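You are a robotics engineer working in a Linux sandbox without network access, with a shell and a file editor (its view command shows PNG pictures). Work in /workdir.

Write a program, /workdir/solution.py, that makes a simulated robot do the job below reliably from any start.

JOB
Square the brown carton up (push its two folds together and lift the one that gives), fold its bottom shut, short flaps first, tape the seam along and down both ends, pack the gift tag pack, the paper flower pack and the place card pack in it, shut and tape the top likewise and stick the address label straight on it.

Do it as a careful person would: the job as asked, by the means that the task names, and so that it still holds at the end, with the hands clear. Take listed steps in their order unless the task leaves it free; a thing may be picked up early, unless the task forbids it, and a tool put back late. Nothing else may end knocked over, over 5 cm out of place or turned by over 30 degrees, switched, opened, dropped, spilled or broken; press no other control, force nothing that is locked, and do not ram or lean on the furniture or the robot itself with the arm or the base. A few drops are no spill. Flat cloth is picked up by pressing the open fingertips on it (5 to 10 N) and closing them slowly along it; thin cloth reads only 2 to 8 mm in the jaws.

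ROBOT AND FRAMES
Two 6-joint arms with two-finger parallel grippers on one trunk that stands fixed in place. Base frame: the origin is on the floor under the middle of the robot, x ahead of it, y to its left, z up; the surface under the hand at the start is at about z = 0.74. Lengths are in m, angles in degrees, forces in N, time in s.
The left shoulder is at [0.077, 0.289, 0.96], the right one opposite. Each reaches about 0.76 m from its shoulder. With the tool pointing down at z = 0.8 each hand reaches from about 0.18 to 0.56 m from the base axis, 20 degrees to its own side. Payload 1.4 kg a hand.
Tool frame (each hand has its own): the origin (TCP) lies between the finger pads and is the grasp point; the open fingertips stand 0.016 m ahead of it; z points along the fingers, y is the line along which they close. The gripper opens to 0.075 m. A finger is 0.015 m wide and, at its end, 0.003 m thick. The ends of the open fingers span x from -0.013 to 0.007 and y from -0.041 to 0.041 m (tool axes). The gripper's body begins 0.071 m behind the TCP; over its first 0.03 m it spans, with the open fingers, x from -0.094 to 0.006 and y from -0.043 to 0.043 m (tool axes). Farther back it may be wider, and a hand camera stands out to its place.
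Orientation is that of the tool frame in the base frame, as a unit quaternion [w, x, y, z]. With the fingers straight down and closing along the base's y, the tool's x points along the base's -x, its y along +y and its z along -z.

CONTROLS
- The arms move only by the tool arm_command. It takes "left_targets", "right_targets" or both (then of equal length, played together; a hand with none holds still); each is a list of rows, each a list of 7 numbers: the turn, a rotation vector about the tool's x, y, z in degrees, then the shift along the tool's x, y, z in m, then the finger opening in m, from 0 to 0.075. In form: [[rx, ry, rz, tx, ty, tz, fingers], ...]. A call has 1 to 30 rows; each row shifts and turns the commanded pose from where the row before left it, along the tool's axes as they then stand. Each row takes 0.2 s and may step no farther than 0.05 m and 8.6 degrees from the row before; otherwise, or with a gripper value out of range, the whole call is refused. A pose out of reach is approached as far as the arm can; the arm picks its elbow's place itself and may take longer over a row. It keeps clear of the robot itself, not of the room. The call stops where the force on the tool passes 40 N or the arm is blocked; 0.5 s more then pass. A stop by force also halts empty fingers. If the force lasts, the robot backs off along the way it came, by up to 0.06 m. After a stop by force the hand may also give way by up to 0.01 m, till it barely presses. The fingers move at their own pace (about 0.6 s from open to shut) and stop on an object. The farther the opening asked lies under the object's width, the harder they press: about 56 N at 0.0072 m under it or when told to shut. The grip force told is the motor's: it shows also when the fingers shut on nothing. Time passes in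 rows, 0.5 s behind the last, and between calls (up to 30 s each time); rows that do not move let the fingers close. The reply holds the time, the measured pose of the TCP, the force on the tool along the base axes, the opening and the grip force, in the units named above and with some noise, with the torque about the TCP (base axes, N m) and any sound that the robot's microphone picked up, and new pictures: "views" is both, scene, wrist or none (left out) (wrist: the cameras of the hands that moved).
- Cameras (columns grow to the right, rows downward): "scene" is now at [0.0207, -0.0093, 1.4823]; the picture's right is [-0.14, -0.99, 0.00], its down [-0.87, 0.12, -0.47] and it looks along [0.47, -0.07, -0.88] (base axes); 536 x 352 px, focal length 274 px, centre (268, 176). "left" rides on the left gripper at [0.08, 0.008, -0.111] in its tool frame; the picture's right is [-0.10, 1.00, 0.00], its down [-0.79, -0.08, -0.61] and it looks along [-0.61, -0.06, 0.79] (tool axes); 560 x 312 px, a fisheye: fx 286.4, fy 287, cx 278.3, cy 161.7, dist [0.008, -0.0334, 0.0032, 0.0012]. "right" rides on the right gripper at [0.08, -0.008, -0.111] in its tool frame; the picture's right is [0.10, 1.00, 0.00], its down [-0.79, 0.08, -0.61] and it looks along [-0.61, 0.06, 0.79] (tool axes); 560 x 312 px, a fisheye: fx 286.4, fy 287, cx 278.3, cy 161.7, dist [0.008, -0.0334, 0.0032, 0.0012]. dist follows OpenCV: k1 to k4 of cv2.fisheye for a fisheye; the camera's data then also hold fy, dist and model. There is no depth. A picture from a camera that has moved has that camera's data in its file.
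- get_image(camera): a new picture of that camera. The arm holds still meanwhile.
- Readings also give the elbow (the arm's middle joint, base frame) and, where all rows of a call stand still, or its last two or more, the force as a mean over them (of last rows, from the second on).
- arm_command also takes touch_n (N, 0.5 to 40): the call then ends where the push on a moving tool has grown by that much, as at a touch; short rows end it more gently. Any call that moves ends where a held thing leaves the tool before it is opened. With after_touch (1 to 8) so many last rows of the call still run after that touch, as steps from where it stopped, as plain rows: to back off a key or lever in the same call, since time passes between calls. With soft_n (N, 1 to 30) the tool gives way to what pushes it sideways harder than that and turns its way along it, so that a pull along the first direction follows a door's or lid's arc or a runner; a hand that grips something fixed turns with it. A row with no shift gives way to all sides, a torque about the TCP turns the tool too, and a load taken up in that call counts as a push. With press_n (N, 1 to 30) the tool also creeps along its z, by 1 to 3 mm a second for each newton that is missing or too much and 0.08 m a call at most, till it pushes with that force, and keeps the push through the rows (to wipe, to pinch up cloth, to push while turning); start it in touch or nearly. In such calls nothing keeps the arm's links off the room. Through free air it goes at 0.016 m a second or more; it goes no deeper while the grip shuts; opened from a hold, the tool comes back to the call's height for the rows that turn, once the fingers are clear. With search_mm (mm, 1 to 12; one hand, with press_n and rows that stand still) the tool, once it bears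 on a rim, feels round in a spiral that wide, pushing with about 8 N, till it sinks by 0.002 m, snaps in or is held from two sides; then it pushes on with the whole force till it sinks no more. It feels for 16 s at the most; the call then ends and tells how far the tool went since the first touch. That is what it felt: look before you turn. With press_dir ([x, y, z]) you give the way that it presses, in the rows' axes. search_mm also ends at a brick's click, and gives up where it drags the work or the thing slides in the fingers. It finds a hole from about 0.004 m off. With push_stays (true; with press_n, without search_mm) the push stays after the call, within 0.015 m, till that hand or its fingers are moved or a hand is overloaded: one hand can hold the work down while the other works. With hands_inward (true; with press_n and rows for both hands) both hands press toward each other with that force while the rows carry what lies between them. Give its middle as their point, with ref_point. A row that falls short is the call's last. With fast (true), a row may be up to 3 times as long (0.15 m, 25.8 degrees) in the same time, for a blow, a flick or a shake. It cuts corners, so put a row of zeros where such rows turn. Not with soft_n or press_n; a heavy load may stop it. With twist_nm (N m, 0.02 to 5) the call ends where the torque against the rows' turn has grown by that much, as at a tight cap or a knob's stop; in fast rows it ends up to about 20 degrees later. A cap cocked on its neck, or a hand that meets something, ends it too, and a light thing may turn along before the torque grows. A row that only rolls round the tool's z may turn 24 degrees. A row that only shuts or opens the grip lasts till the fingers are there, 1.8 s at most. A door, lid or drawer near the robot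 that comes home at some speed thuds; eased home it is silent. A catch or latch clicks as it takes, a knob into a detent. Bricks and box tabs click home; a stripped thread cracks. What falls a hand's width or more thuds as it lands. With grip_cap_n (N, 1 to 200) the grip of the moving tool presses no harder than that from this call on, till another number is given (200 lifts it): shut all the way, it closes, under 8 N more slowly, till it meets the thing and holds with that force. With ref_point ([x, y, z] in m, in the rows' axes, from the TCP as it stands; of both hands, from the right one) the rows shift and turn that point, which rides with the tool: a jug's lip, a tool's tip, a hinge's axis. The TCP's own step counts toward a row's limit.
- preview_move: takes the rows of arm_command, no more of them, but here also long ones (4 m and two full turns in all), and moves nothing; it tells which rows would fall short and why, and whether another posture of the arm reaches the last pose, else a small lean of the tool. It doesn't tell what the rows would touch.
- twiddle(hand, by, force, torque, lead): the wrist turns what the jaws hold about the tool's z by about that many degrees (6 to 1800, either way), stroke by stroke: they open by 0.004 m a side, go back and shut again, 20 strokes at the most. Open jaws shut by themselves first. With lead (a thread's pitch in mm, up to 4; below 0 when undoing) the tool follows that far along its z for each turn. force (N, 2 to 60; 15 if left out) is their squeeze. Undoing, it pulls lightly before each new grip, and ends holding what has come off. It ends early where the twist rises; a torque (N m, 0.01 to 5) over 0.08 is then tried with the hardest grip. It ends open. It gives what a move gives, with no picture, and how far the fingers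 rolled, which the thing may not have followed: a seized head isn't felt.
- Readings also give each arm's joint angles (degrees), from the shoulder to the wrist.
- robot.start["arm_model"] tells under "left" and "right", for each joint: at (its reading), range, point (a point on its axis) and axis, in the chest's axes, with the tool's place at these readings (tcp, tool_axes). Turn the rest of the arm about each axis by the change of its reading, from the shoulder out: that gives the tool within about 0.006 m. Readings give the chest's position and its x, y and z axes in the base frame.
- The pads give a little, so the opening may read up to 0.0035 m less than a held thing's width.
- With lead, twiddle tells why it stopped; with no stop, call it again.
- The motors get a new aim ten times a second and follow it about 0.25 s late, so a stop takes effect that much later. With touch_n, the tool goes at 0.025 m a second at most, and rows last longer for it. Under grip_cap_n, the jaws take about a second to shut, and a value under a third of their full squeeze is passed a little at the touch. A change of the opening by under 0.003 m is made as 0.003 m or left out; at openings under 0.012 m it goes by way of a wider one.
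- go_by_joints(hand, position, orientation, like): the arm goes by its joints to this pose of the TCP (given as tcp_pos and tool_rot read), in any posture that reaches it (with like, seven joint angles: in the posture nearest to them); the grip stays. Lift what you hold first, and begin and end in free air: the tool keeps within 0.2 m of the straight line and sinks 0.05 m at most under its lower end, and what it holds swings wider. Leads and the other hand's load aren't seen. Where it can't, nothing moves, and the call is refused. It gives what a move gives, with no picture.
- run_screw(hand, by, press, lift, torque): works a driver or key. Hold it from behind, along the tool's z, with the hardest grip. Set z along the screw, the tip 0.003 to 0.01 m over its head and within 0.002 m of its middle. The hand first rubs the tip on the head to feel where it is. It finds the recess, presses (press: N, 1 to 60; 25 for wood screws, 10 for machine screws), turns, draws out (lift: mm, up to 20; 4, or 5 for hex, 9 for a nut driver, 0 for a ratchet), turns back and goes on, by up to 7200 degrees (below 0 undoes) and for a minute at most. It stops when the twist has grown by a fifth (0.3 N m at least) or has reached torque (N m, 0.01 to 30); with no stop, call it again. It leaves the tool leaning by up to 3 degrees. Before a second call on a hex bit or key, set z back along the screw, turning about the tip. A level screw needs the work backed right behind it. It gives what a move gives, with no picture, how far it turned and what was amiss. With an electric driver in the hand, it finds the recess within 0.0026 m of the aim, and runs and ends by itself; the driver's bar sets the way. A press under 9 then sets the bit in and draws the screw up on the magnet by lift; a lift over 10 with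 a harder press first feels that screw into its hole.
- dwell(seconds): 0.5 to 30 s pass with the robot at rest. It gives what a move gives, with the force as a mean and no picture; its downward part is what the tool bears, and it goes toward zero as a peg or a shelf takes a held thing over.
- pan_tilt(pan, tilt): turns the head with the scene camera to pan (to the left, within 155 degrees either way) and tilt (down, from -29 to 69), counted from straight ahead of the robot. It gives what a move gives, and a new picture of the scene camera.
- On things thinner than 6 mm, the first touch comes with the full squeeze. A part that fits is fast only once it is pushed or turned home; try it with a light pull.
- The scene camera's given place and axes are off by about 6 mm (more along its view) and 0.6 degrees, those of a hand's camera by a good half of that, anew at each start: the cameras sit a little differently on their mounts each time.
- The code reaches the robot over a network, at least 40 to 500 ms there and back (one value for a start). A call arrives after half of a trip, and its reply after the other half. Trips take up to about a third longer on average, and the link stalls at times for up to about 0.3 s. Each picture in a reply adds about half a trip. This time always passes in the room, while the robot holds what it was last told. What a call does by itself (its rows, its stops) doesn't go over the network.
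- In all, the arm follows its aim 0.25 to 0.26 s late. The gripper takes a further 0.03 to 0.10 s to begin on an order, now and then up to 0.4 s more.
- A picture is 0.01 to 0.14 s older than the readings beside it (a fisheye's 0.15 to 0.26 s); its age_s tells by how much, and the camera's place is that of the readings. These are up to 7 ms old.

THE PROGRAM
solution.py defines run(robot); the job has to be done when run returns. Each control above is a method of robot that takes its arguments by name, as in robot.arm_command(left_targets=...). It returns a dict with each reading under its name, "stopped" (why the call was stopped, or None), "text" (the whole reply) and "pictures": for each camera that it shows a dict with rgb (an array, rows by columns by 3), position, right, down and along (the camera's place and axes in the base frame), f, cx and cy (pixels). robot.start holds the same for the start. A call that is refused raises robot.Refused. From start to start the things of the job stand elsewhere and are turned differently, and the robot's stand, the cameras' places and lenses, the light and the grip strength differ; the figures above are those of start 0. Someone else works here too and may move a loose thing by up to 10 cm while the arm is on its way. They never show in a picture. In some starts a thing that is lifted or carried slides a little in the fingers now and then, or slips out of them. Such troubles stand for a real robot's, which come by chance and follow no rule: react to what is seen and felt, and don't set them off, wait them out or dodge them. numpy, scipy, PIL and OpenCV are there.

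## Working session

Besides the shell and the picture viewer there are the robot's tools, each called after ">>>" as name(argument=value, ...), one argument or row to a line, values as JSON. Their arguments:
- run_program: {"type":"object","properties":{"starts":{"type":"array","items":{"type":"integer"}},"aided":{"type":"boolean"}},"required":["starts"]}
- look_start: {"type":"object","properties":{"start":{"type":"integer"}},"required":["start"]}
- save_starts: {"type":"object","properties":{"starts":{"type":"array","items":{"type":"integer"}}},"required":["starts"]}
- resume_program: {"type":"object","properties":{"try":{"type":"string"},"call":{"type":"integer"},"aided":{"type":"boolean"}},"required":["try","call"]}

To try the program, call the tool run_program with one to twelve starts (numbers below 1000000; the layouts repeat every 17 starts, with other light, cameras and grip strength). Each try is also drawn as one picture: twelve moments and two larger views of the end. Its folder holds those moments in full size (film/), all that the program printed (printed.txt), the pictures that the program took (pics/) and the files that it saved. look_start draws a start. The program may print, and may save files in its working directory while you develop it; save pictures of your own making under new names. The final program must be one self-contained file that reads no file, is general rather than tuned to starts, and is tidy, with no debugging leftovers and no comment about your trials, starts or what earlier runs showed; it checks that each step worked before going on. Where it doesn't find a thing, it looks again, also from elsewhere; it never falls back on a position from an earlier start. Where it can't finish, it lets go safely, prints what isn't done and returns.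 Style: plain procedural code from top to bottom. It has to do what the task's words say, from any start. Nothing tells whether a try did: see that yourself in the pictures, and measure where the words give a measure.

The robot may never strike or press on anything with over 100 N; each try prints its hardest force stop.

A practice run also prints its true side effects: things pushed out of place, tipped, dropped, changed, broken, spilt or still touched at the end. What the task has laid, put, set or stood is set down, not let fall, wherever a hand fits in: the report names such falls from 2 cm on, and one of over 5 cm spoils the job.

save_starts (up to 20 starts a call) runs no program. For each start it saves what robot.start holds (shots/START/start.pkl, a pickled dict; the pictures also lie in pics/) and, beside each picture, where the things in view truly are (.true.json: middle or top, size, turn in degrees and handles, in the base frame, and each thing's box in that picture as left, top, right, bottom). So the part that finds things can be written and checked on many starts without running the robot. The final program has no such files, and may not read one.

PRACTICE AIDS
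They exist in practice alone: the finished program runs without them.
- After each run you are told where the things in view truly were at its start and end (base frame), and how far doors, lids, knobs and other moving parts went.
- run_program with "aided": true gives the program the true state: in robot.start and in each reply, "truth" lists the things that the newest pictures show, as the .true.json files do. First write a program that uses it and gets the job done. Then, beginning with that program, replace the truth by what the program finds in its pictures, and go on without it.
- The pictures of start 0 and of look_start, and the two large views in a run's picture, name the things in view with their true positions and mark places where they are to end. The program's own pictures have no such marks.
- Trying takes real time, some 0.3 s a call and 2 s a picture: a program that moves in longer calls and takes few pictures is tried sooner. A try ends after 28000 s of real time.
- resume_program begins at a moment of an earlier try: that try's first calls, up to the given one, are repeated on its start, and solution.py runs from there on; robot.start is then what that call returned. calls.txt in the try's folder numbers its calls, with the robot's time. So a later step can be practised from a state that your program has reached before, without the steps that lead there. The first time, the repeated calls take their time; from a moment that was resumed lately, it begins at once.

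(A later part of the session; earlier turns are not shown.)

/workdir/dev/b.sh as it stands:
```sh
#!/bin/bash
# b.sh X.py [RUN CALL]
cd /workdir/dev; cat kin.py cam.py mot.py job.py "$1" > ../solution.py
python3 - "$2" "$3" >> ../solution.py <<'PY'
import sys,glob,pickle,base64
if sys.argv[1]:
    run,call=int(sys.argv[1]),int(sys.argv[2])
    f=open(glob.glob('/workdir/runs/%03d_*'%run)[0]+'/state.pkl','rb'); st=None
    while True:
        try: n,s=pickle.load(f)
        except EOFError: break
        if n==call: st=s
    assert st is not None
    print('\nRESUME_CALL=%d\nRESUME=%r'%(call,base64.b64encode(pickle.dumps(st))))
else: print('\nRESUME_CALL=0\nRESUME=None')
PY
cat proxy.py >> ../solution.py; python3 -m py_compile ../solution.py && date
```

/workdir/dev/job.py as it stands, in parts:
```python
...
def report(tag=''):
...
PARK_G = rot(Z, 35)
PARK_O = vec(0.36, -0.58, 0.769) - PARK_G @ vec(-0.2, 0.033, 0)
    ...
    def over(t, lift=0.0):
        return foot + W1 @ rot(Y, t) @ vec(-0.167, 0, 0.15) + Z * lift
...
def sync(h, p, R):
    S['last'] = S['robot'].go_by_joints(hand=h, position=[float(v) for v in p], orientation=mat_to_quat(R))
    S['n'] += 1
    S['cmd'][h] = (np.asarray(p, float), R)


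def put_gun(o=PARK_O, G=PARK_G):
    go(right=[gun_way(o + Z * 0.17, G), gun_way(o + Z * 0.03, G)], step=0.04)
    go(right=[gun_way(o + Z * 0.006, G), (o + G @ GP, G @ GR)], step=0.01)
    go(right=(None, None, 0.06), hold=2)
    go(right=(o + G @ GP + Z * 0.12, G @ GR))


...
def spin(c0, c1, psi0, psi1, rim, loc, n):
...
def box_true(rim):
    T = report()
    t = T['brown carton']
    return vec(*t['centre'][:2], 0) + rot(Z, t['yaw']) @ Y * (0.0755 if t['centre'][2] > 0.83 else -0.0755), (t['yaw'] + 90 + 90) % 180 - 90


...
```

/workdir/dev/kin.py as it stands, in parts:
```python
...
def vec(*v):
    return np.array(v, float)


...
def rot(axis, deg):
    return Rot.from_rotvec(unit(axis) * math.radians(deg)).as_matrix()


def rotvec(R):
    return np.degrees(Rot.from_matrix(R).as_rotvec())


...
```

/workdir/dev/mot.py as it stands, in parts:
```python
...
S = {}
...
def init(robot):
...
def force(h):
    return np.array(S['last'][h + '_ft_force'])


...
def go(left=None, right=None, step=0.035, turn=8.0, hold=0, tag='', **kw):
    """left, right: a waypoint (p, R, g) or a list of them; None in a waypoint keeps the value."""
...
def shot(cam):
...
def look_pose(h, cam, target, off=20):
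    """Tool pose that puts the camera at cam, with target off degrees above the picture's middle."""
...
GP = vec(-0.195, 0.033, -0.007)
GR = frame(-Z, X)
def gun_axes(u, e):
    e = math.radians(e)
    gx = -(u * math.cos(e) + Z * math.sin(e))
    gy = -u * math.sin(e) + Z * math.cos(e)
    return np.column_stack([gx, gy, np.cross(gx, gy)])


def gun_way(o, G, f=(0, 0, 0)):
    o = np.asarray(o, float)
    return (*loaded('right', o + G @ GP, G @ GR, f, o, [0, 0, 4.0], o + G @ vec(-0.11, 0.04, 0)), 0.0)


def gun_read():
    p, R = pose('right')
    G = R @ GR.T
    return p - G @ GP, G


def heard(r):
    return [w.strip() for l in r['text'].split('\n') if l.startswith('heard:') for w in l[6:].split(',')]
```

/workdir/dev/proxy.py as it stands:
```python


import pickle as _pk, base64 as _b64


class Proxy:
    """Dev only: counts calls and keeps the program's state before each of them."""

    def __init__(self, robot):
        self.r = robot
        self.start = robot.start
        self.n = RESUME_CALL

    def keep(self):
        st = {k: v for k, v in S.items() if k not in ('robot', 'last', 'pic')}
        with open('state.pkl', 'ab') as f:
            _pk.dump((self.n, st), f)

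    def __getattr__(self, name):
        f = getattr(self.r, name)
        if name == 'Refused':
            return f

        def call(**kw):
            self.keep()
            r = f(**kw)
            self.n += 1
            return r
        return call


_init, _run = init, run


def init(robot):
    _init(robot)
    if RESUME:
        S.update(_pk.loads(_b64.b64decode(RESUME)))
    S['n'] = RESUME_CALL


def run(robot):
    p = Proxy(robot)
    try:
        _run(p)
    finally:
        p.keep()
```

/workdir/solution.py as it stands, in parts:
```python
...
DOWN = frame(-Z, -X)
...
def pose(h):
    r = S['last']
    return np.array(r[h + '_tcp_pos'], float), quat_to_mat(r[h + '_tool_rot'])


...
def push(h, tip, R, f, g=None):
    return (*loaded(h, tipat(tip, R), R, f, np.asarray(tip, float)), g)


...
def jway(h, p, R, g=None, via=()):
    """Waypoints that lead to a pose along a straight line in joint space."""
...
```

>>> resume_program(
  try="runs/040_start0",
  call=141,
  aided=true,
)

```text
start 0: the program ran to its end; ended at 360 s after 27 calls; force stops 0; side effects: order carton back bottom is still touched; order carton front bottom is still touched; picture: runs/044_start0/film.png
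truly, at the start (base frame, m): brown carton middle [0.417, -0.15, 0.742], turned -90.0 degrees; gift tag pack middle [0.37, 0.026, 0.752], turned 28.0 degrees; brown carton inside top [0.377, -0.15, 0.818], turned -90.0 degrees; paper flower pack middle [0.328, 0.137, 0.757], turned -158.0 degrees; place card pack middle [0.443, 0.137, 0.755], turned -147.0 degrees; address label middle [0.544, 0.1, 0.815], turned -90.0 degrees; brown carton front bottom flap middle [0.333, -0.15, 0.742], turned to 0.0 degrees (shut 90.0, open 0.0); brown carton left bottom flap middle [0.337, -0.115, 0.748], turned to 0.0 degrees (shut 90.0, open 0.0); brown carton back bottom flap middle [0.333, -0.3, 0.751], turned to 0.0 degrees (shut 90.0, open 0.0); brown carton left wall middle [0.417, -0.115, 0.748], turned to 2.0 degrees (shut 90.0, open 0.0); brown carton back wall middle [0.417, -0.3, 0.751], turned to 178.0 degrees (shut 90.0, open 0.0); brown carton front top flap middle [0.501, -0.15, 0.742], turned to 0.0 degrees (shut 90.0, open 0.0); brown carton left top flap middle [0.497, -0.115, 0.748], turned to 0.0 degrees (shut 90.0, open 0.0); brown carton back top flap middle [0.501, -0.3, 0.751], turned to 0.0 degrees (shut 90.0, open 0.0); label feeder middle [0.577, 0.1, 0.777], turned -90.0 degrees; blue tape gun middle [0.457, -0.515, 0.769], turned 0.0 degrees
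truly, at the end (base frame, m): brown carton middle [0.491, -0.173, 0.861], turned 95.0 degrees; gift tag pack middle [0.37, 0.026, 0.752], turned 28.0 degrees; brown carton inside top [0.414, -0.179, 0.901], turned 95.0 degrees; paper flower pack middle [0.328, 0.137, 0.757], turned -158.0 degrees; place card pack middle [0.443, 0.137, 0.755], turned -147.0 degrees; address label middle [0.544, 0.1, 0.815], turned -90.0 degrees; brown carton right bottom flap middle [0.407, -0.102, 0.903], turned to 90.4 degrees (shut 90.0, open 0.0); brown carton left wall middle [0.423, -0.287, 0.861], turned to 87.4 degrees (shut 90.0, open 0.0); brown carton right wall middle [0.405, -0.064, 0.861], turned to 87.4 degrees (shut 90.0, open 0.0); brown carton back bottom flap middle [0.375, -0.175, 0.907], turned to 90.3 degrees (shut 90.0, open 0.0); brown carton front bottom flap middle [0.453, -0.176, 0.907], turned to 90.4 degrees (shut 90.0, open 0.0); brown carton left bottom flap middle [0.421, -0.249, 0.902], turned to 92.4 degrees (shut 90.0, open 0.0); brown carton left top flap middle [0.423, -0.287, 0.781], turned to -0.0 degrees (shut 90.0, open 0.0); brown carton back wall middle [0.337, -0.178, 0.861], turned to 92.6 degrees (shut 90.0, open 0.0); brown carton right top flap middle [0.405, -0.064, 0.781], turned to -0.0 degrees (shut 90.0, open 0.0); brown carton front top flap middle [0.489, -0.173, 0.778], turned to 1.9 degrees (shut 90.0, open 0.0)
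truly, parts that move: brown carton front bottom flap turns from 90 (shut) to 0 (open) degrees: 0 at the start, 0 to 90.4 on the way, 90.4 at the end; brown carton left bottom flap turns from 90 (shut) to 0 (open) degrees: 0 at the start, 0 to 92.5 on the way, 92.4 at the end; brown carton back bottom flap turns from 90 (shut) to 0 (open) degrees: 0 at the start, 0 to 90.3 on the way, 90.3 at the end; brown carton left wall turns from 90 (shut) to 0 (open) degrees: 2 at the start, 2 to 87.4 on the way, 87.4 at the end; brown carton back wall turns from 90 (shut) to 0 (open) degrees: 178 at the start, 92.6 to 178 on the way, 92.6 at the end; brown carton front top flap turns from 90 (shut) to 0 (open) degrees: 0 at the start, 0 to 2.4 on the way, 1.9 at the end; brown carton left top flap turns from 90 (shut) to 0 (open) degrees: 0 at the start, 0 to 0 on the way, -0 at the end; brown carton back top flap turns from 90 (shut) to 0 (open) degrees: 0 at the start, 0 to 3.5 on the way, 3.5 at the end
-0.024 [ 0.4278 -0.3264  1.1179] []
-0.019 [ 0.4281 -0.3262  1.1224] []
-0.014 [ 0.4287 -0.3261  1.1281] []
-0.009 [ 0.4282 -0.3264  1.1329] []
     heard: rip
-0.004 [ 0.4288 -0.3247  1.1441] ['rip']
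     heard: rip
-0.035 [ 0.4267 -0.3281  1.1026] ['rip']
-0.05 [ 0.4267 -0.3279  1.0855] []
-0.07 [ 0.426  -0.3269  1.0655] []
     heard: snap
0 0.0219
0 0.0219
1 0.0219
1 0.0219
2 0.0219
2 0.0219
3 0.0219
3 0.0219
4 0.0219
4 0.0219
#162 pic right
look [ 0.3821 -0.3518  0.8761] 17.53182984236659 0.8085279667564933
#168 pic right
```

```bash
cd /workdir; python3 dev/v.py 44 2 1 r0 r1
```

```text
/workdir/runs/044_start0 2 (1120, 312)
```

View /workdir/pics/a.png

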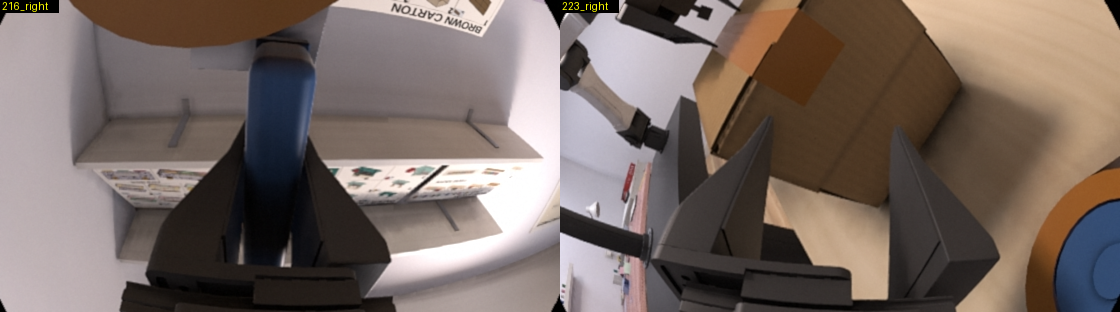

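```bash
cd /workdir/dev
tail -22 ../runs/034_start0/printed.txt | cut -c1-170
cat > p5.py <<'E'


def run(robot):
    init(robot); S['quiet'] = 1
    c, psi, rim = vec(0.4535, -0.1305, 0), -2, 0.907
    W = rot(Z, psi); u = W @ Y
    off = vec(-0.005, 0, 0.016)
    def at(s, z): return c + u * s + Z * (rim + z) + off
    def do(s, z, f=(0, 0, 0), step=0.01, e=90):
        r = go(right=gun_way(at(s, z), gun_axes(u, e), f), step=step)
        o, G = gun_read()
        print(s, z, np.round(f, 1), 'read s %.3f z %.3f' % ((o - c) @ u, o[2] - rim), force('right'), heard(r))
    do(-0.16, -0.03); do(-0.16, 0.06, step=0.03); do(-0.005, 0.06, step=0.03)
    for k, z in enumerate((0.03, 0.022, 0.014, 0.006, -0.002, -0.01, -0.018)):
        do(-0.005 + 0.012 * (k % 2), z)
    do(-0.05, -0.012); do(-0.105, -0.012)
    do(-0.11, 0.04); do(-0.15, 0.03); do(-0.15, -0.045)
    do(-0.1225, -0.045, u * 5); do(-0.1225, -0.055, u * 5)
    report()
    do(-0.16, -0.055); do(-0.25, -0.055, step=0.03)
    put_gun()
    p, R = look_pose('right', vec(0.44, -0.42, 0.97), c + u * -0.11 + Z * 0.87)
    sync('right', p, R); shot('right'); shot('scene')
E
./b.sh p5.py 34 81
```

```text
   !! reach right -9.0 [-25.  26.  80.  92.  47. -29.]
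#71 t148  r [ 0.368 -0.31   0.996] e [ 8. 20. -4.] [-1. -1. -0.] F [-1.8, 1.9, -1.3] g 0.0 43.1
     right hand out of reach, approached as far as the arm can: row 4 (row 4: joint 4 at its end (1 is at the shoulder); short by 0.02 m and 0.0 degrees)
   !! reach right -1.8 [-23.  24.  84.  85.  48. -19.]
#72 t152  r [ 0.356 -0.567  0.861] e [-8.  2. -1.] [1. 1. 0.] F [-1.8, 2.2, -0.8] g 0.0599 0.0
#73 t154  r [ 0.354 -0.566  0.762] e [-10.   3.   0.] [1. 1. 0.] F [-1.4, 2.5, 1.2] g 0.0599 0.1
#74 t156  r [ 0.355 -0.568  0.761] e [-9.  1. -1.] [0. 1. 0.] F [1.4, -0.9, 0.2] g 0.0219 56.4
#75 t157  r [ 0.358 -0.571  0.932] e [-13.  -5.  -4.] [-1.  4. -0.] F [-1.0, 0.5, -6.7] g 0.0219 56.3
#77 t165  r [ 0.454 -0.311  1.158] e [ -2.  -0. -19.] [ 1.  6. -0.] F [3.1, -0.3, -2.7] g 0.0219 56.0
#78 t167  r [ 0.45  -0.293  1.058] e [ -8.   2. -19.] [1. 6. 0.] F [-0.2, -0.1, -2.4] g 0.0219 56.0
#79 pic scene
    by wall [87.4] [0.377, -0.125, 0.861] -92.0 90 in [0.454, -0.127, 0.901] bB 90 fB 90 lB 93 rB 90 bT 4 fT 2 lT -0 []
      gun read [ 0.441 -0.271  0.862] true [0.445, -0.314, 0.989] exp [ 0.442 -0.313  1.005] ['blue tape gun']
#80 t169  r [ 0.451 -0.273  1.057] e [ -8. -13. -24.] [-4.  6. -3.] F [-2.2, -5.1, -5.4] g 0.0219 55.9
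#81 pic scene
    wall wall [87.4] [0.378, -0.124, 0.861] -92.0 90 in [0.454, -0.127, 0.901] bB 90 fB 90 lB 93 rB 90 bT 4 lT -0 []
      gun read [ 0.443 -0.251  0.86 ] true [0.447, -0.297, 0.988] exp [ 0.443 -0.293  1.004] ['blue tape gun']
#82 t171  r [ 0.453 -0.272  1.106] e [ -5. -13. -25.] [-5.  7. -3.] F [0.6, -3.0, -6.2] g 0.0219 56.3
#83 t175  r [ 0.449 -0.171  1.085] e [-10. -23. -19.] [-9.  6. -4.] F [-1.6, -7.4, -2.8] g 0.0219 56.0
#84 pic scene
    top wall [87.4] [0.378, -0.108, 0.861] -93.0 90 in [0.454, -0.112, 0.901] bB 90 fB 90 lB 93 rB 91 bT 4 fT 1 lT 0 []
      gun read [ 0.411 -0.228  0.899] true [0.438, -0.215, 1.035] exp [ 0.433 -0.21   1.046] ['blue tape gun']
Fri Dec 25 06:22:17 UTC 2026
```

>>> resume_program(
  try="runs/034_start0",
  call=81,
  aided=true,
)

```text
start 0: the program ran to its end; ended at 208 s after 27 calls; force stops 0; side effects: order carton back bottom is still touched; order carton front bottom is still touched; picture: runs/045_start0/film.png
truly, at the start (base frame, m): brown carton middle [0.417, -0.15, 0.742], turned -90.0 degrees; gift tag pack middle [0.37, 0.026, 0.752], turned 28.0 degrees; brown carton inside top [0.377, -0.15, 0.818], turned -90.0 degrees; paper flower pack middle [0.328, 0.137, 0.757], turned -158.0 degrees; place card pack middle [0.443, 0.137, 0.755], turned -147.0 degrees; address label middle [0.544, 0.1, 0.815], turned -90.0 degrees; brown carton front bottom flap middle [0.333, -0.15, 0.742], turned to 0.0 degrees (shut 90.0, open 0.0); brown carton left bottom flap middle [0.337, -0.115, 0.748], turned to 0.0 degrees (shut 90.0, open 0.0); brown carton back bottom flap middle [0.333, -0.3, 0.751], turned to 0.0 degrees (shut 90.0, open 0.0); brown carton left wall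 middle [0.417, -0.115, 0.748], turned to 2.0 degrees (shut 90.0, open 0.0); brown carton back wall middle [0.417, -0.3, 0.751], turned to 178.0 degrees (shut 90.0, open 0.0); brown carton front top flap middle [0.501, -0.15, 0.742], turned to 0.0 degrees (shut 90.0, open 0.0); brown carton left top flap middle [0.497, -0.115, 0.748], turned to 0.0 degrees (shut 90.0, open 0.0); brown carton back top flap middle [0.501, -0.3, 0.751], turned to 0.0 degrees (shut 90.0, open 0.0); label feeder middle [0.577, 0.1, 0.777], turned -90.0 degrees; blue tape gun middle [0.457, -0.515, 0.769], turned 0.0 degrees
truly, at the end (base frame, m): brown carton middle [0.379, -0.125, 0.861], turned -92.0 degrees; gift tag pack middle [0.37, 0.026, 0.752], turned 28.0 degrees; brown carton inside top [0.456, -0.127, 0.901], turned -92.0 degrees; paper flower pack middle [0.328, 0.137, 0.757], turned -158.0 degrees; place card pack middle [0.443, 0.137, 0.755], turned -147.0 degrees; address label middle [0.544, 0.1, 0.815], turned -90.0 degrees; brown carton left bottom flap middle [0.457, -0.057, 0.901], turned to 92.7 degrees (shut 90.0, open 0.0); brown carton left wall middle [0.46, -0.019, 0.861], turned to 87.4 degrees (shut 90.0, open 0.0); brown carton front bottom flap middle [0.417, -0.126, 0.907], turned to 90.4 degrees (shut 90.0, open 0.0); brown carton right wall middle [0.452, -0.242, 0.861], turned to 87.4 degrees (shut 90.0, open 0.0); brown carton back bottom flap middle [0.494, -0.135, 0.907], turned to 90.3 degrees (shut 90.0, open 0.0); brown carton right bottom flap middle [0.455, -0.204, 0.903], turned to 90.6 degrees (shut 90.0, open 0.0); brown carton back wall middle [0.532, -0.137, 0.861], turned to 92.6 degrees (shut 90.0, open 0.0); brown carton right top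 flap middle [0.452, -0.242, 0.781], turned to -0.0 degrees (shut 90.0, open 0.0); brown carton left top flap middle [0.46, -0.019, 0.781], turned to -0.0 degrees (shut 90.0, open 0.0); brown carton back top flap middle [0.529, -0.137, 0.778], turned to 5.2 degrees (shut 90.0, open 0.0)
truly, parts that move: brown carton front bottom flap turns from 90 (shut) to 0 (open) degrees: 0 at the start, -5.3 to 90.4 on the way, 90.4 at the end; brown carton left bottom flap turns from 90 (shut) to 0 (open) degrees: 0 at the start, 0 to 152.9 on the way, 92.7 at the end; brown carton back bottom flap turns from 90 (shut) to 0 (open) degrees: 0 at the start, -29.9 to 90.3 on the way, 90.3 at the end; brown carton left wall turns from 90 (shut) to 0 (open) degrees: 2 at the start, 2 to 135 on the way, 87.4 at the end; brown carton back wall turns from 90 (shut) to 0 (open) degrees: 178 at the start, 45 to 178 on the way, 92.6 at the end; brown carton front top flap turns from 90 (shut) to 0 (open) degrees: 0 at the start, -9.3 to 4.5 on the way, 0.4 at the end; brown carton left top flap turns from 90 (shut) to 0 (open) degrees: 0 at the start, 0 to 0 on the way, -0 at the end; brown carton back top flap turns from 90 (shut) to 0 (open) degrees: 0 at the start, 0 to 16 on the way, 5.2 at the end
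-0.16 -0.03 [0 0 0] read s -0.158 z -0.010 [ 1.1 -0.8 -5. ] []
-0.16 0.06 [0 0 0] read s -0.159 z 0.083 [-2.4  0.2 -6.5] []
-0.005 0.06 [0 0 0] read s -0.001 z 0.082 [-0.4 -1.9 -3.9] []
-0.005 0.03 [0 0 0] read s 0.000 z 0.052 [ 0.2  0.4 -3. ] []
0.007 0.022 [0 0 0] read s 0.011 z 0.044 [ 0.3 -1.1 -3.1] []
-0.005 0.014 [0 0 0] read s -0.002 z 0.034 [ 2.2  1.8 -2.3] []
0.007 0.006 [0 0 0] read s 0.013 z 0.033 [-1.1 -0.7 -2.8] []
-0.005 -0.002 [0 0 0] read s 0.008 z 0.033 [1.6 1.6 1. ] []
     heard: rip
0.007 -0.01 [0 0 0] read s 0.022 z 0.032 [-0.2 -1.   2.7] ['rip']
-0.005 -0.018 [0 0 0] read s 0.019 z 0.032 [-0.5  0.3  3.7] []
     heard: rip
-0.05 -0.012 [0 0 0] read s -0.030 z 0.033 [2.3 1.9 0. ] ['rip']
     heard: rip
-0.105 -0.012 [0 0 0] read s -0.087 z 0.033 [1.3 0.9 0.8] ['rip']
-0.11 0.04 [0 0 0] read s -0.102 z 0.060 [-3.3 -0.5 -6.7] []
-0.15 0.03 [0 0 0] read s -0.147 z 0.049 [ 0.9  0.7 -3.4] []
     heard: snap
-0.15 -0.045 [0 0 0] read s -0.150 z -0.026 [-0.1  0.2 -2.5] ['snap']
     heard: rip
-0.1225 -0.045 [0.2 5.  0. ] read s -0.123 z -0.026 [-1.6 -5.8 -2.3] ['rip']
-0.1225 -0.055 [0.2 5.  0. ] read s -0.123 z -0.035 [-1.  -5.3 -1.3] []
#99 pic scene
     wall [87.4] [0.379, -0.125, 0.861] -92.0 90 in [0.456, -0.127, 0.901] bB 90 fB 90 lB 93 rB 91 bT 5 fT 0 lT -0 []
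-0.16 -0.055 [0 0 0] read s -0.159 z -0.035 [-1.7  1.1 -5.2] []
     heard: snap
-0.25 -0.055 [0 0 0] read s -0.248 z -0.038 [-1.9  2.1 -4.6] ['snap']
look [ 0.4144 -0.3197  0.8802] 12.316093114090734 0.8120724928651186
#107 pic right
#108 pic scene
```

```bash
cd /workdir; python3 dev/v.py 45 2 1 r0 s-1@150,50,500,262
```

```text
/workdir/runs/045_start0 4 (1120, 312)
```

View /workdir/pics/a.png

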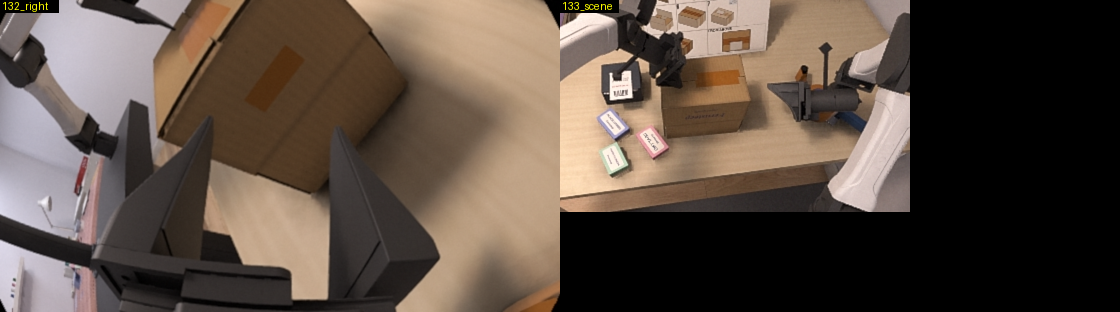

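```bash
cd /workdir/dev
cat >> job.py <<'E'


def swing(o0, G0, o1, G1, n=8):
    v = np.radians(rotvec(G0.T @ G1))
    return [gun_way(o0 + (o1 - o0) * k, G0 @ Rot.from_rotvec(v * k).as_matrix()) for k in np.linspace(0, 1, n + 1)[1:]]


def strip(c, psi, rim, off, e=98, F=8):
    W = rot(Z, psi); u = W @ Y
    G = gun_axes(u, e)
    def at(s, z): return c + u * s + Z * (rim + z) + off
    def do(*ws, step=0.01):
        r = go(right=[gun_way(at(s, z), G, f) for s, z, f in ws], step=step)
        o, _ = gun_read()
        print(ws[-1][:2], 'read s %.3f z %.3f v %.3f' % ((o - c) @ u, o[2] - rim, (o - c) @ W[:, 0]), force('right'), heard(r))
        return o
    N = np.zeros(3)
    go(right=swing(PARK_O + Z * 0.06, PARK_G, at(-0.22, 0.05), G), step=0.045)
    o0 = do((0.0, 0.05, N), step=0.03)
    shot('left')
    o = do((0.0, 0.0125, -Z * F))
    off = off + Z * ((o - at(0, 0.0125)) - (o0 - at(0, 0.05)))[2]
    print('off', off)
    do((0.0, 0.0125, -Z * F), (-0.07, 0.0125, -Z * F))
    do((-0.115, 0.0125, -Z * F))
    do((-0.135, 0.0125, -Z * F))
    do((-0.15, -0.02, N), (-0.145, -0.06, N), step=0.02)
    do((-0.1225, -0.06, u * F))
    do((-0.1225, -0.02, u * F))
    do((-0.1225, 0.02, u * F))
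    do((-0.11, 0.045, N), (-0.22, 0.05, N), step=0.03)
    return at(-0.22, 0.05), G
E
cat > p5.py <<'E'


def run(robot):
    init(robot); S['quiet'] = 1
    rim = 0.907
    c, psi = vec(0.4127, -0.1743, 0), 4
    o, G = strip(c, psi, rim, vec(0, -0.005, 0.025))
    report()
    go(right=swing(o, G, PARK_O + Z * 0.06, PARK_G), step=0.045)
    go(right=[gun_way(PARK_O + Z * 0.006, PARK_G), (PARK_O + PARK_G @ GP, PARK_G @ GR)], step=0.015)
    go(right=(None, None, 0.06), hold=2)
    go(right=(PARK_O + PARK_G @ GP + Z * 0.12, PARK_G @ GR))
    p, R = look_pose('right', vec(0.42, -0.45, 0.99), c + Y * -0.11 + Z * 0.88)
    sync('right', p, R); shot('right'); shot('scene')
E
./b.sh p5.py 39 127
```

```text
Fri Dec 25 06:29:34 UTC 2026
```

>>> resume_program(
  try="runs/039_start0",
  call=127,
  aided=true,
)

```text
start 0: the program ran to its end; ended at 296 s after 20 calls; force stops 0; side effects: order carton back bottom is still touched; order carton front bottom is still touched; picture: runs/046_start0/film.png
truly, at the start (base frame, m): brown carton middle [0.417, -0.15, 0.742], turned -90.0 degrees; gift tag pack middle [0.37, 0.026, 0.752], turned 28.0 degrees; brown carton inside top [0.377, -0.15, 0.818], turned -90.0 degrees; paper flower pack middle [0.328, 0.137, 0.757], turned -158.0 degrees; place card pack middle [0.443, 0.137, 0.755], turned -147.0 degrees; address label middle [0.544, 0.1, 0.815], turned -90.0 degrees; brown carton front bottom flap middle [0.333, -0.15, 0.742], turned to 0.0 degrees (shut 90.0, open 0.0); brown carton left bottom flap middle [0.337, -0.115, 0.748], turned to 0.0 degrees (shut 90.0, open 0.0); brown carton back bottom flap middle [0.333, -0.3, 0.751], turned to 0.0 degrees (shut 90.0, open 0.0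); brown carton left wall middle [0.417, -0.115, 0.748], turned to 2.0 degrees (shut 90.0, open 0.0); brown carton back wall middle [0.417, -0.3, 0.751], turned to 178.0 degrees (shut 90.0, open 0.0); brown carton front top flap middle [0.501, -0.15, 0.742], turned to 0.0 degrees (shut 90.0, open 0.0); brown carton left top flap middle [0.497, -0.115, 0.748], turned to 0.0 degrees (shut 90.0, open 0.0); brown carton back top flap middle [0.501, -0.3, 0.751], turned to 0.0 degrees (shut 90.0, open 0.0); label feeder middle [0.577, 0.1, 0.777], turned -90.0 degrees; blue tape gun middle [0.457, -0.515, 0.769], turned 0.0 degrees
truly, at the end (base frame, m): brown carton middle [0.486, -0.154, 0.861], turned 90.0 degrees; gift tag pack middle [0.37, 0.026, 0.752], turned 28.0 degrees; brown carton inside top [0.409, -0.154, 0.901], turned 90.0 degrees; paper flower pack middle [0.328, 0.137, 0.757], turned -158.0 degrees; place card pack middle [0.443, 0.137, 0.755], turned -147.0 degrees; address label middle [0.544, 0.1, 0.815], turned -90.0 degrees; brown carton right bottom flap middle [0.408, -0.077, 0.903], turned to 90.4 degrees (shut 90.0, open 0.0); brown carton front bottom flap middle [0.448, -0.154, 0.907], turned to 90.4 degrees (shut 90.0, open 0.0); brown carton back bottom flap middle [0.371, -0.148, 0.907], turned to 90.3 degrees (shut 90.0, open 0.0); brown carton right wall middle [0.409, -0.039, 0.861], turned to 87.4 degrees (shut 90.0, open 0.0); brown carton left wall middle [0.409, -0.263, 0.861], turned to 87.4 degrees (shut 90.0, open 0.0); brown carton back wall middle [0.333, -0.148, 0.861], turned to 92.6 degrees (shut 90.0, open 0.0); brown carton left bottom flap middle [0.411, -0.225, 0.901], turned to 92.8 degrees (shut 90.0, open 0.0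); brown carton left top flap middle [0.409, -0.263, 0.781], turned to -0.0 degrees (shut 90.0, open 0.0); brown carton right top flap middle [0.409, -0.039, 0.781], turned to -0.0 degrees (shut 90.0, open 0.0); brown carton front top flap middle [0.484, -0.154, 0.778], turned to 2.5 degrees (shut 90.0, open 0.0)
truly, parts that move: brown carton front bottom flap turns from 90 (shut) to 0 (open) degrees: 0 at the start, 0 to 90.4 on the way, 90.4 at the end; brown carton left bottom flap turns from 90 (shut) to 0 (open) degrees: 0 at the start, 0 to 92.9 on the way, 92.8 at the end; brown carton back bottom flap turns from 90 (shut) to 0 (open) degrees: 0 at the start, 0 to 90.3 on the way, 90.3 at the end; brown carton left wall turns from 90 (shut) to 0 (open) degrees: 2 at the start, 2 to 87.4 on the way, 87.4 at the end; brown carton back wall turns from 90 (shut) to 0 (open) degrees: 178 at the start, 92.6 to 178 on the way, 92.6 at the end; brown carton front top flap turns from 90 (shut) to 0 (open) degrees: 0 at the start, 0 to 3 on the way, 2.5 at the end; brown carton left top flap turns from 90 (shut) to 0 (open) degrees: 0 at the start, 0 to 0 on the way, -0 at the end; brown carton back top flap turns from 90 (shut) to 0 (open) degrees: 0 at the start, 0 to 5.2 on the way, 3 at the end
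(0.0, 0.05) read s 0.001 z 0.080 v -0.006 [ 0.2 -0.4 -6.7] []
#130 pic left
(0.0, 0.0125) read s 0.001 z 0.043 v -0.007 [-0.7 -0.4  7.9] []
off [ 0.     -0.005   0.0251]
(-0.07, 0.0125) read s -0.053 z 0.040 v -0.011 [-0.1  1.2  3.3] []
(-0.115, 0.0125) read s -0.095 z 0.037 v -0.017 [-1.3  2.5  2.7] []
(-0.135, 0.0125) read s -0.115 z 0.035 v -0.018 [-0.9  2.6  2.2] []
(-0.145, -0.06) read s -0.145 z -0.032 v -0.010 [-0.2 -0.4 -2. ] []
(-0.1225, -0.06) read s -0.106 z -0.037 v -0.019 [ 1.8 -7.2 -3.9] []
(-0.1225, -0.02) read s -0.106 z 0.002 v -0.018 [-0.2 -4.2 -5.8] []
(-0.1225, 0.02) read s -0.072 z 0.050 v -0.028 [-1.9  0.  -7.2] []
(-0.22, 0.05) read s -0.226 z 0.076 v -0.006 [-1.5  1.9 -6.2] []
#140 pic scene
     wall [87.4] [0.486, -0.154, 0.861] 90.0 90 in [0.409, -0.154, 0.901] bB 90 fB 90 lB 93 rB 90 fT 3 rT -0 []
look [ 0.3788 -0.356   0.8992] 8.55262265972938 0.8522149148063448
#146 pic right
#147 pic scene
```

```bash
cd /workdir; python3 dev/v.py 46 3 0.9 l0 r0 s-1@150,50,500,262
```

```text
/workdir/runs/046_start0 4 (1512, 280)
```

View /workdir/pics/a.png

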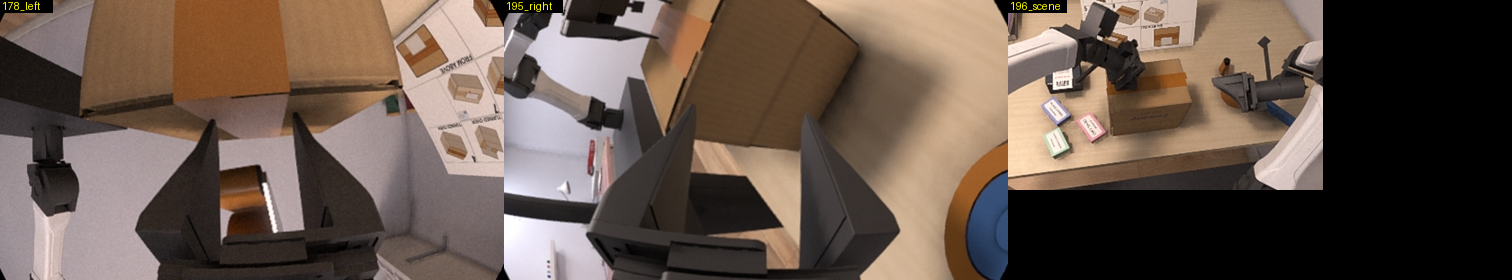

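```bash
cd /workdir/dev; python3 - <<'E'
s=open('job.py').read()
s=s[:s.index('def strip(')]
s+='''def settle(h, p, R, g=None):
    q, Q = pose(h)
    d = p - q
    go(**{h: (S['cmd'][h][0] + d, None, g)})


def seam_hand(c, psi, rim, up, f, back=0.0):
    W = rot(Z, psi)
    return push('left', c + W @ Y * 0.07 + Z * (rim + up), W @ rot(X, -48) @ rot(Z, -90) @ DOWN, -Z * f - W @ Y * back, 0.052)


def hold_seam(c, psi, rim):
    go(left=jway('left', *seam_hand(c, psi, rim, 0.08, 0)), step=0.045, turn=8.5)
    go(left=[seam_hand(c, psi, rim, *w) for w in ((0.04, 2), (0.02, 8), (0.003, 13))], step=0.012)


def unhold(c, psi, rim):
    go(left=[seam_hand(c, psi, rim, 0.003, 0), seam_hand(c, psi, rim, 0.07, 0)], step=0.02)


def take_gun(o=PARK_O, G=PARK_G):
    go(right=jway('right', o + G @ GP + Z * 0.10, G @ GR, 0.06), turn=8.5, step=0.045)
    go(right=(o + G @ GP + Z * 0.01, G @ GR), step=0.02)
    settle('right', o + G @ GP, G @ GR)
    go(right=(None, None, 0.0), hold=2)
    go(right=gun_way(o + Z * 0.06, G), step=0.02)


def put_gun(o0, G0, o=PARK_O, G=PARK_G):
    go(right=swing(o0, G0, o + Z * 0.06, G), step=0.045)
    d = (o - gun_read()[0]) * (1, 1, 0)
    go(right=[gun_way(o + d + Z * 0.006, G), (o + d + G @ GP, G @ GR)], step=0.015)
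    go(right=(None, None, 0.06), hold=2)
    go(right=(o + G @ GP + Z * 0.12, G @ GR))


def strip(c, psi, rim, e=96, F=7):
    W = rot(Z, psi); u = W @ Y; n = W @ X
    G = gun_axes(u, e)
    off = vec(0, 0, 0.012)
    def at(s, z): return c + u * s + Z * (rim + z) + off
    def do(*ws, step=0.01, back=0):
        r = go(right=[gun_way(at(s, z), G, f) for s, z, f in ws], left=[seam_hand(c, psi, rim, 0.003, 13, back)], step=step)
        o, _ = gun_read()
        print(ws[-1][:2], 'read s %.3f z %.3f v %.3f' % ((o - c) @ u, o[2] - rim, (o - c) @ n), force('right'), heard(r))
        return (o - c) @ u, o[2] - rim, (o - c) @ n
    N = np.zeros(3)
    go(right=swing(PARK_O + Z * 0.06, PARK_G, at(-0.22, 0.05), G), step=0.045)
    s, z0, v = do((0.0, 0.05, N), step=0.03)
    off -= n * v
    shot('left')
    s, z, v = do((0.0, -0.008, N))
    off[2] = z - 0.0125 - (z0 - 0.05 - off[2])
    print('off', off)
    s, z, v = do((0.0, 0.0125, -Z * F), (0.025, 0.0125, -Z * F))
    off -= n * v
    shot('left')
    s, z, v = do((-0.05, 0.0125, -Z * F))
    off -= n * v
    s, z1, v = do((-0.11, 0.0125, -Z * F))
    shot('left')
    for k in range(4):
        s, z, v = do((-0.135 - 0.012 * k, 0.0125, -Z * F))
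        if z < z1 - 0.012:
            break
    s, z, v = do((-0.14, -0.025, N), step=0.02)
    off -= n * v
    s, z, v = do((-0.1225, -0.025, u * 6), back=6)
    off -= n * v
    do((-0.1225, -0.06, u * 6 - Z), back=6)
    do((-0.1225, -0.01, u * 6 + Z), back=6)
    do((-0.1225, 0.02, u * 6 + Z), back=6)
    do((-0.12, 0.045, N), (-0.23, 0.05, N), step=0.03)
    return at(-0.23, 0.05), G


def half_turn(c1, rim):
    c, psi = box_true(rim)
    spin(c, c1, psi, -102, rim, (-0.075, 0.075), (-1, 0))
    c, psi = box_true(rim)
    spin(c, c1, psi % 180, -5, rim, (0.055, 0.11), (0, 1))
    return box_true(rim)
'''
open('job.py','w').write(s)
E
cat > p5.py <<'E'


def run(robot):
    init(robot); S['quiet'] = 1
    rim = 0.907
    c, psi = box_true(rim)
    print(c, psi)
    go(left=(pose('left')[0] + Z * 0.03, None), right=(pose('right')[0] + Z * 0.02, None))
    take_gun()
    hold_seam(c, psi, rim)
    o, G = strip(c, psi, rim)
    put_gun(o, G)
    unhold(c, psi, rim)
    c, psi = half_turn(vec(0.45, -0.18, 0), rim)
    take_gun()
    hold_seam(c, psi, rim)
    o, G = strip(c, psi, rim)
    put_gun(o, G)
    unhold(c, psi, rim)
    p, R = look_pose('right', vec(0.44, -0.47, 0.99), c + Y * -0.11 + Z * 0.88)
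    sync('right', p, R); shot('right'); shot('left'); report()
E
tail -12 ../runs/033_start0/printed.txt | cut -c1-200; head -12 ../runs/034_start0/printed.txt | cut -c1-200; grep -n "def run" -A12 ../runs/034_start0/solution.py | head -30
```

```text
#62 t126  l [ 0.475 -0.096  0.953] e [24. -6. 24.] [-3. -6.  1.] F [5.8, -2.7, 4.4] g 0.0 39.5
#62 t126  r [ 0.389 -0.195  0.96 ] e [-7.  9.  9.] [4. 2. 0.] F [-3.8, 1.0, 5.4] g 0.0 43.0
#63 pic scene
    45 wall [87.4] [0.377, -0.124, 0.861] -92.0 90 in None bB 64 fB 40 lB 93 rB 90 bT 2 fT 4 lT -0 rT -0 []
#64 t128  l [ 0.46  -0.101  0.927] e [ 28. -16.  39.] [-5. -9.  1.] F [-1.2, 4.3, 12.9] g 0.0 39.2
#64 t128  r [ 0.409 -0.195  0.918] e [-1. 10. 11.] [ 4.  1. -1.] F [-0.2, -1.1, 8.1] g 0.0 43.0
#65 pic scene
    90 wall [87.4] [0.377, -0.125, 0.861] -92.0 90 in [0.454, -0.128, 0.901] bB 90 fB 90 lB 93 rB 90 bT 4 fT 4 lT -0 rT -0 []
#66 t142  l [ 0.475 -0.105  0.999] e [ 1. -0. -3.] [-0.  0.  0.] F [-2.6, 3.2, -1.6] g 0.0 39.9
#66 t142  r [ 0.388 -0.19   1.002] e [ 2.  3. -2.] [ 0.  0. -0.] F [-0.5, -0.5, -1.5] g 0.0 43.6
#67 pic scene
    rest wall [87.4] [0.377, -0.125, 0.861] -92.0 90 in None bB 53 fB 53 lB 93 rB 90 bT 4 fT 2 lT -0 rT -0 []
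#68 t144  l [ 0.457 -0.059  0.997] e [ 1. -0. -1.] [ 0. -0.  0.] F [5.4, -3.3, 1.2] g 0.0446 0.0
#69 t146  l [ 0.456 -0.062  0.924] e [ 12. -25.  29.] [-9. -4. -3.] F [0.6, -1.0, 17.3] g 0.0446 0.1
#70 pic scene
    held wall [87.4] [0.377, -0.125, 0.861] -92.0 90 in [0.454, -0.127, 0.901] bB 90 fB 90 lB 93 rB 90 bT 4 fT 2 lT -0 []
   !! reach right -9.0 [-25.  26.  80.  92.  47. -29.]
#71 t148  r [ 0.368 -0.31   0.996] e [ 8. 20. -4.] [-1. -1. -0.] F [-1.8, 1.9, -1.3] g 0.0 43.1
     right hand out of reach, approached as far as the arm can: row 4 (row 4: joint 4 at its end (1 is at the shoulder); short by 0.02 m and 0.0 degrees)
   !! reach right -1.8 [-23.  24.  84.  85.  48. -19.]
#72 t152  r [ 0.356 -0.567  0.861] e [-8.  2. -1.] [1. 1. 0.] F [-1.8, 2.2, -0.8] g 0.0599 0.0
#73 t154  r [ 0.354 -0.566  0.762] e [-10.   3.   0.] [1. 1. 0.] F [-1.4, 2.5, 1.2] g 0.0599 0.1
#74 t156  r [ 0.355 -0.568  0.761] e [-9.  1. -1.] [0. 1. 0.] F [1.4, -0.9, 0.2] g 0.0219 56.4
#75 t157  r [ 0.358 -0.571  0.932] e [-13.  -5.  -4.] [-1.  4. -0.] F [-1.0, 0.5, -6.7] g 0.0219 56.3
462:    def run(ways, **kw):
463-        go(**{h: [w[h] for w in ways] for h in HANDS}, **kw)
464-    top = 0.897
465-    w = hands(vec(c0[0], c0[1], 0.93), yaw0, s0, 0.05, 0)
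466-    J = {h: jway(h, *w[h]) for h in HANDS}
467-    go(**J, turn=8.5, step=0.045)
468-    run([hands(c0, yaw0, s0, 0.03, 0)])
469-    run([hands(c0, yaw0, s0, 0.0, 1), hands(c0, yaw0, s0, 0.0, 7)], step=0.01)
470-    ways = []
471-    for k in np.linspace(0, 1, 7):
472-        c = c0 + (c1 - c0) * k
473-        c[2] = top - 0.015 * (k in (0, 1))
474-        ways.append(hands(c, yaw0 + (yaw1 - yaw0) * k, s0 + (s1 - s0) * k, 0, 7))
--
545:    def run(ways, **kw):
546-        go(**{h: [way(h, *w) for w in ways] for h in HANDS}, **kw)
547-    go(**{h: [(S['cmd'][h][0] * (1, 1, 0) + Z * (rim + 0.11), None)] + jway(h, *way(h, 0, up=0.03)) for h in HANDS}, step=0.03)
548-    run([(0, 0, 0, 0.005), (0, 1, 1), (10, 2.5, 6), (20, 3, 8)], step=0.008)
549-    report('20')
550-    run([(32, 3, 8), (45, 2, 7)], step=0.01)
551-    report('45')
552-    run([(60, 1, 7), (75, 0.5, 7), (90, 0, 8)], step=0.01)
553-    S['robot'].dwell(seconds=wait)
554-    report('90')
555-    run([(75,), (60,), (50,), (45, 0, 0, 0.04)], step=0.015)
556-    report('rest')
557-
--
584:def run(robot):
585-    init(robot); S['quiet'] = 0
```

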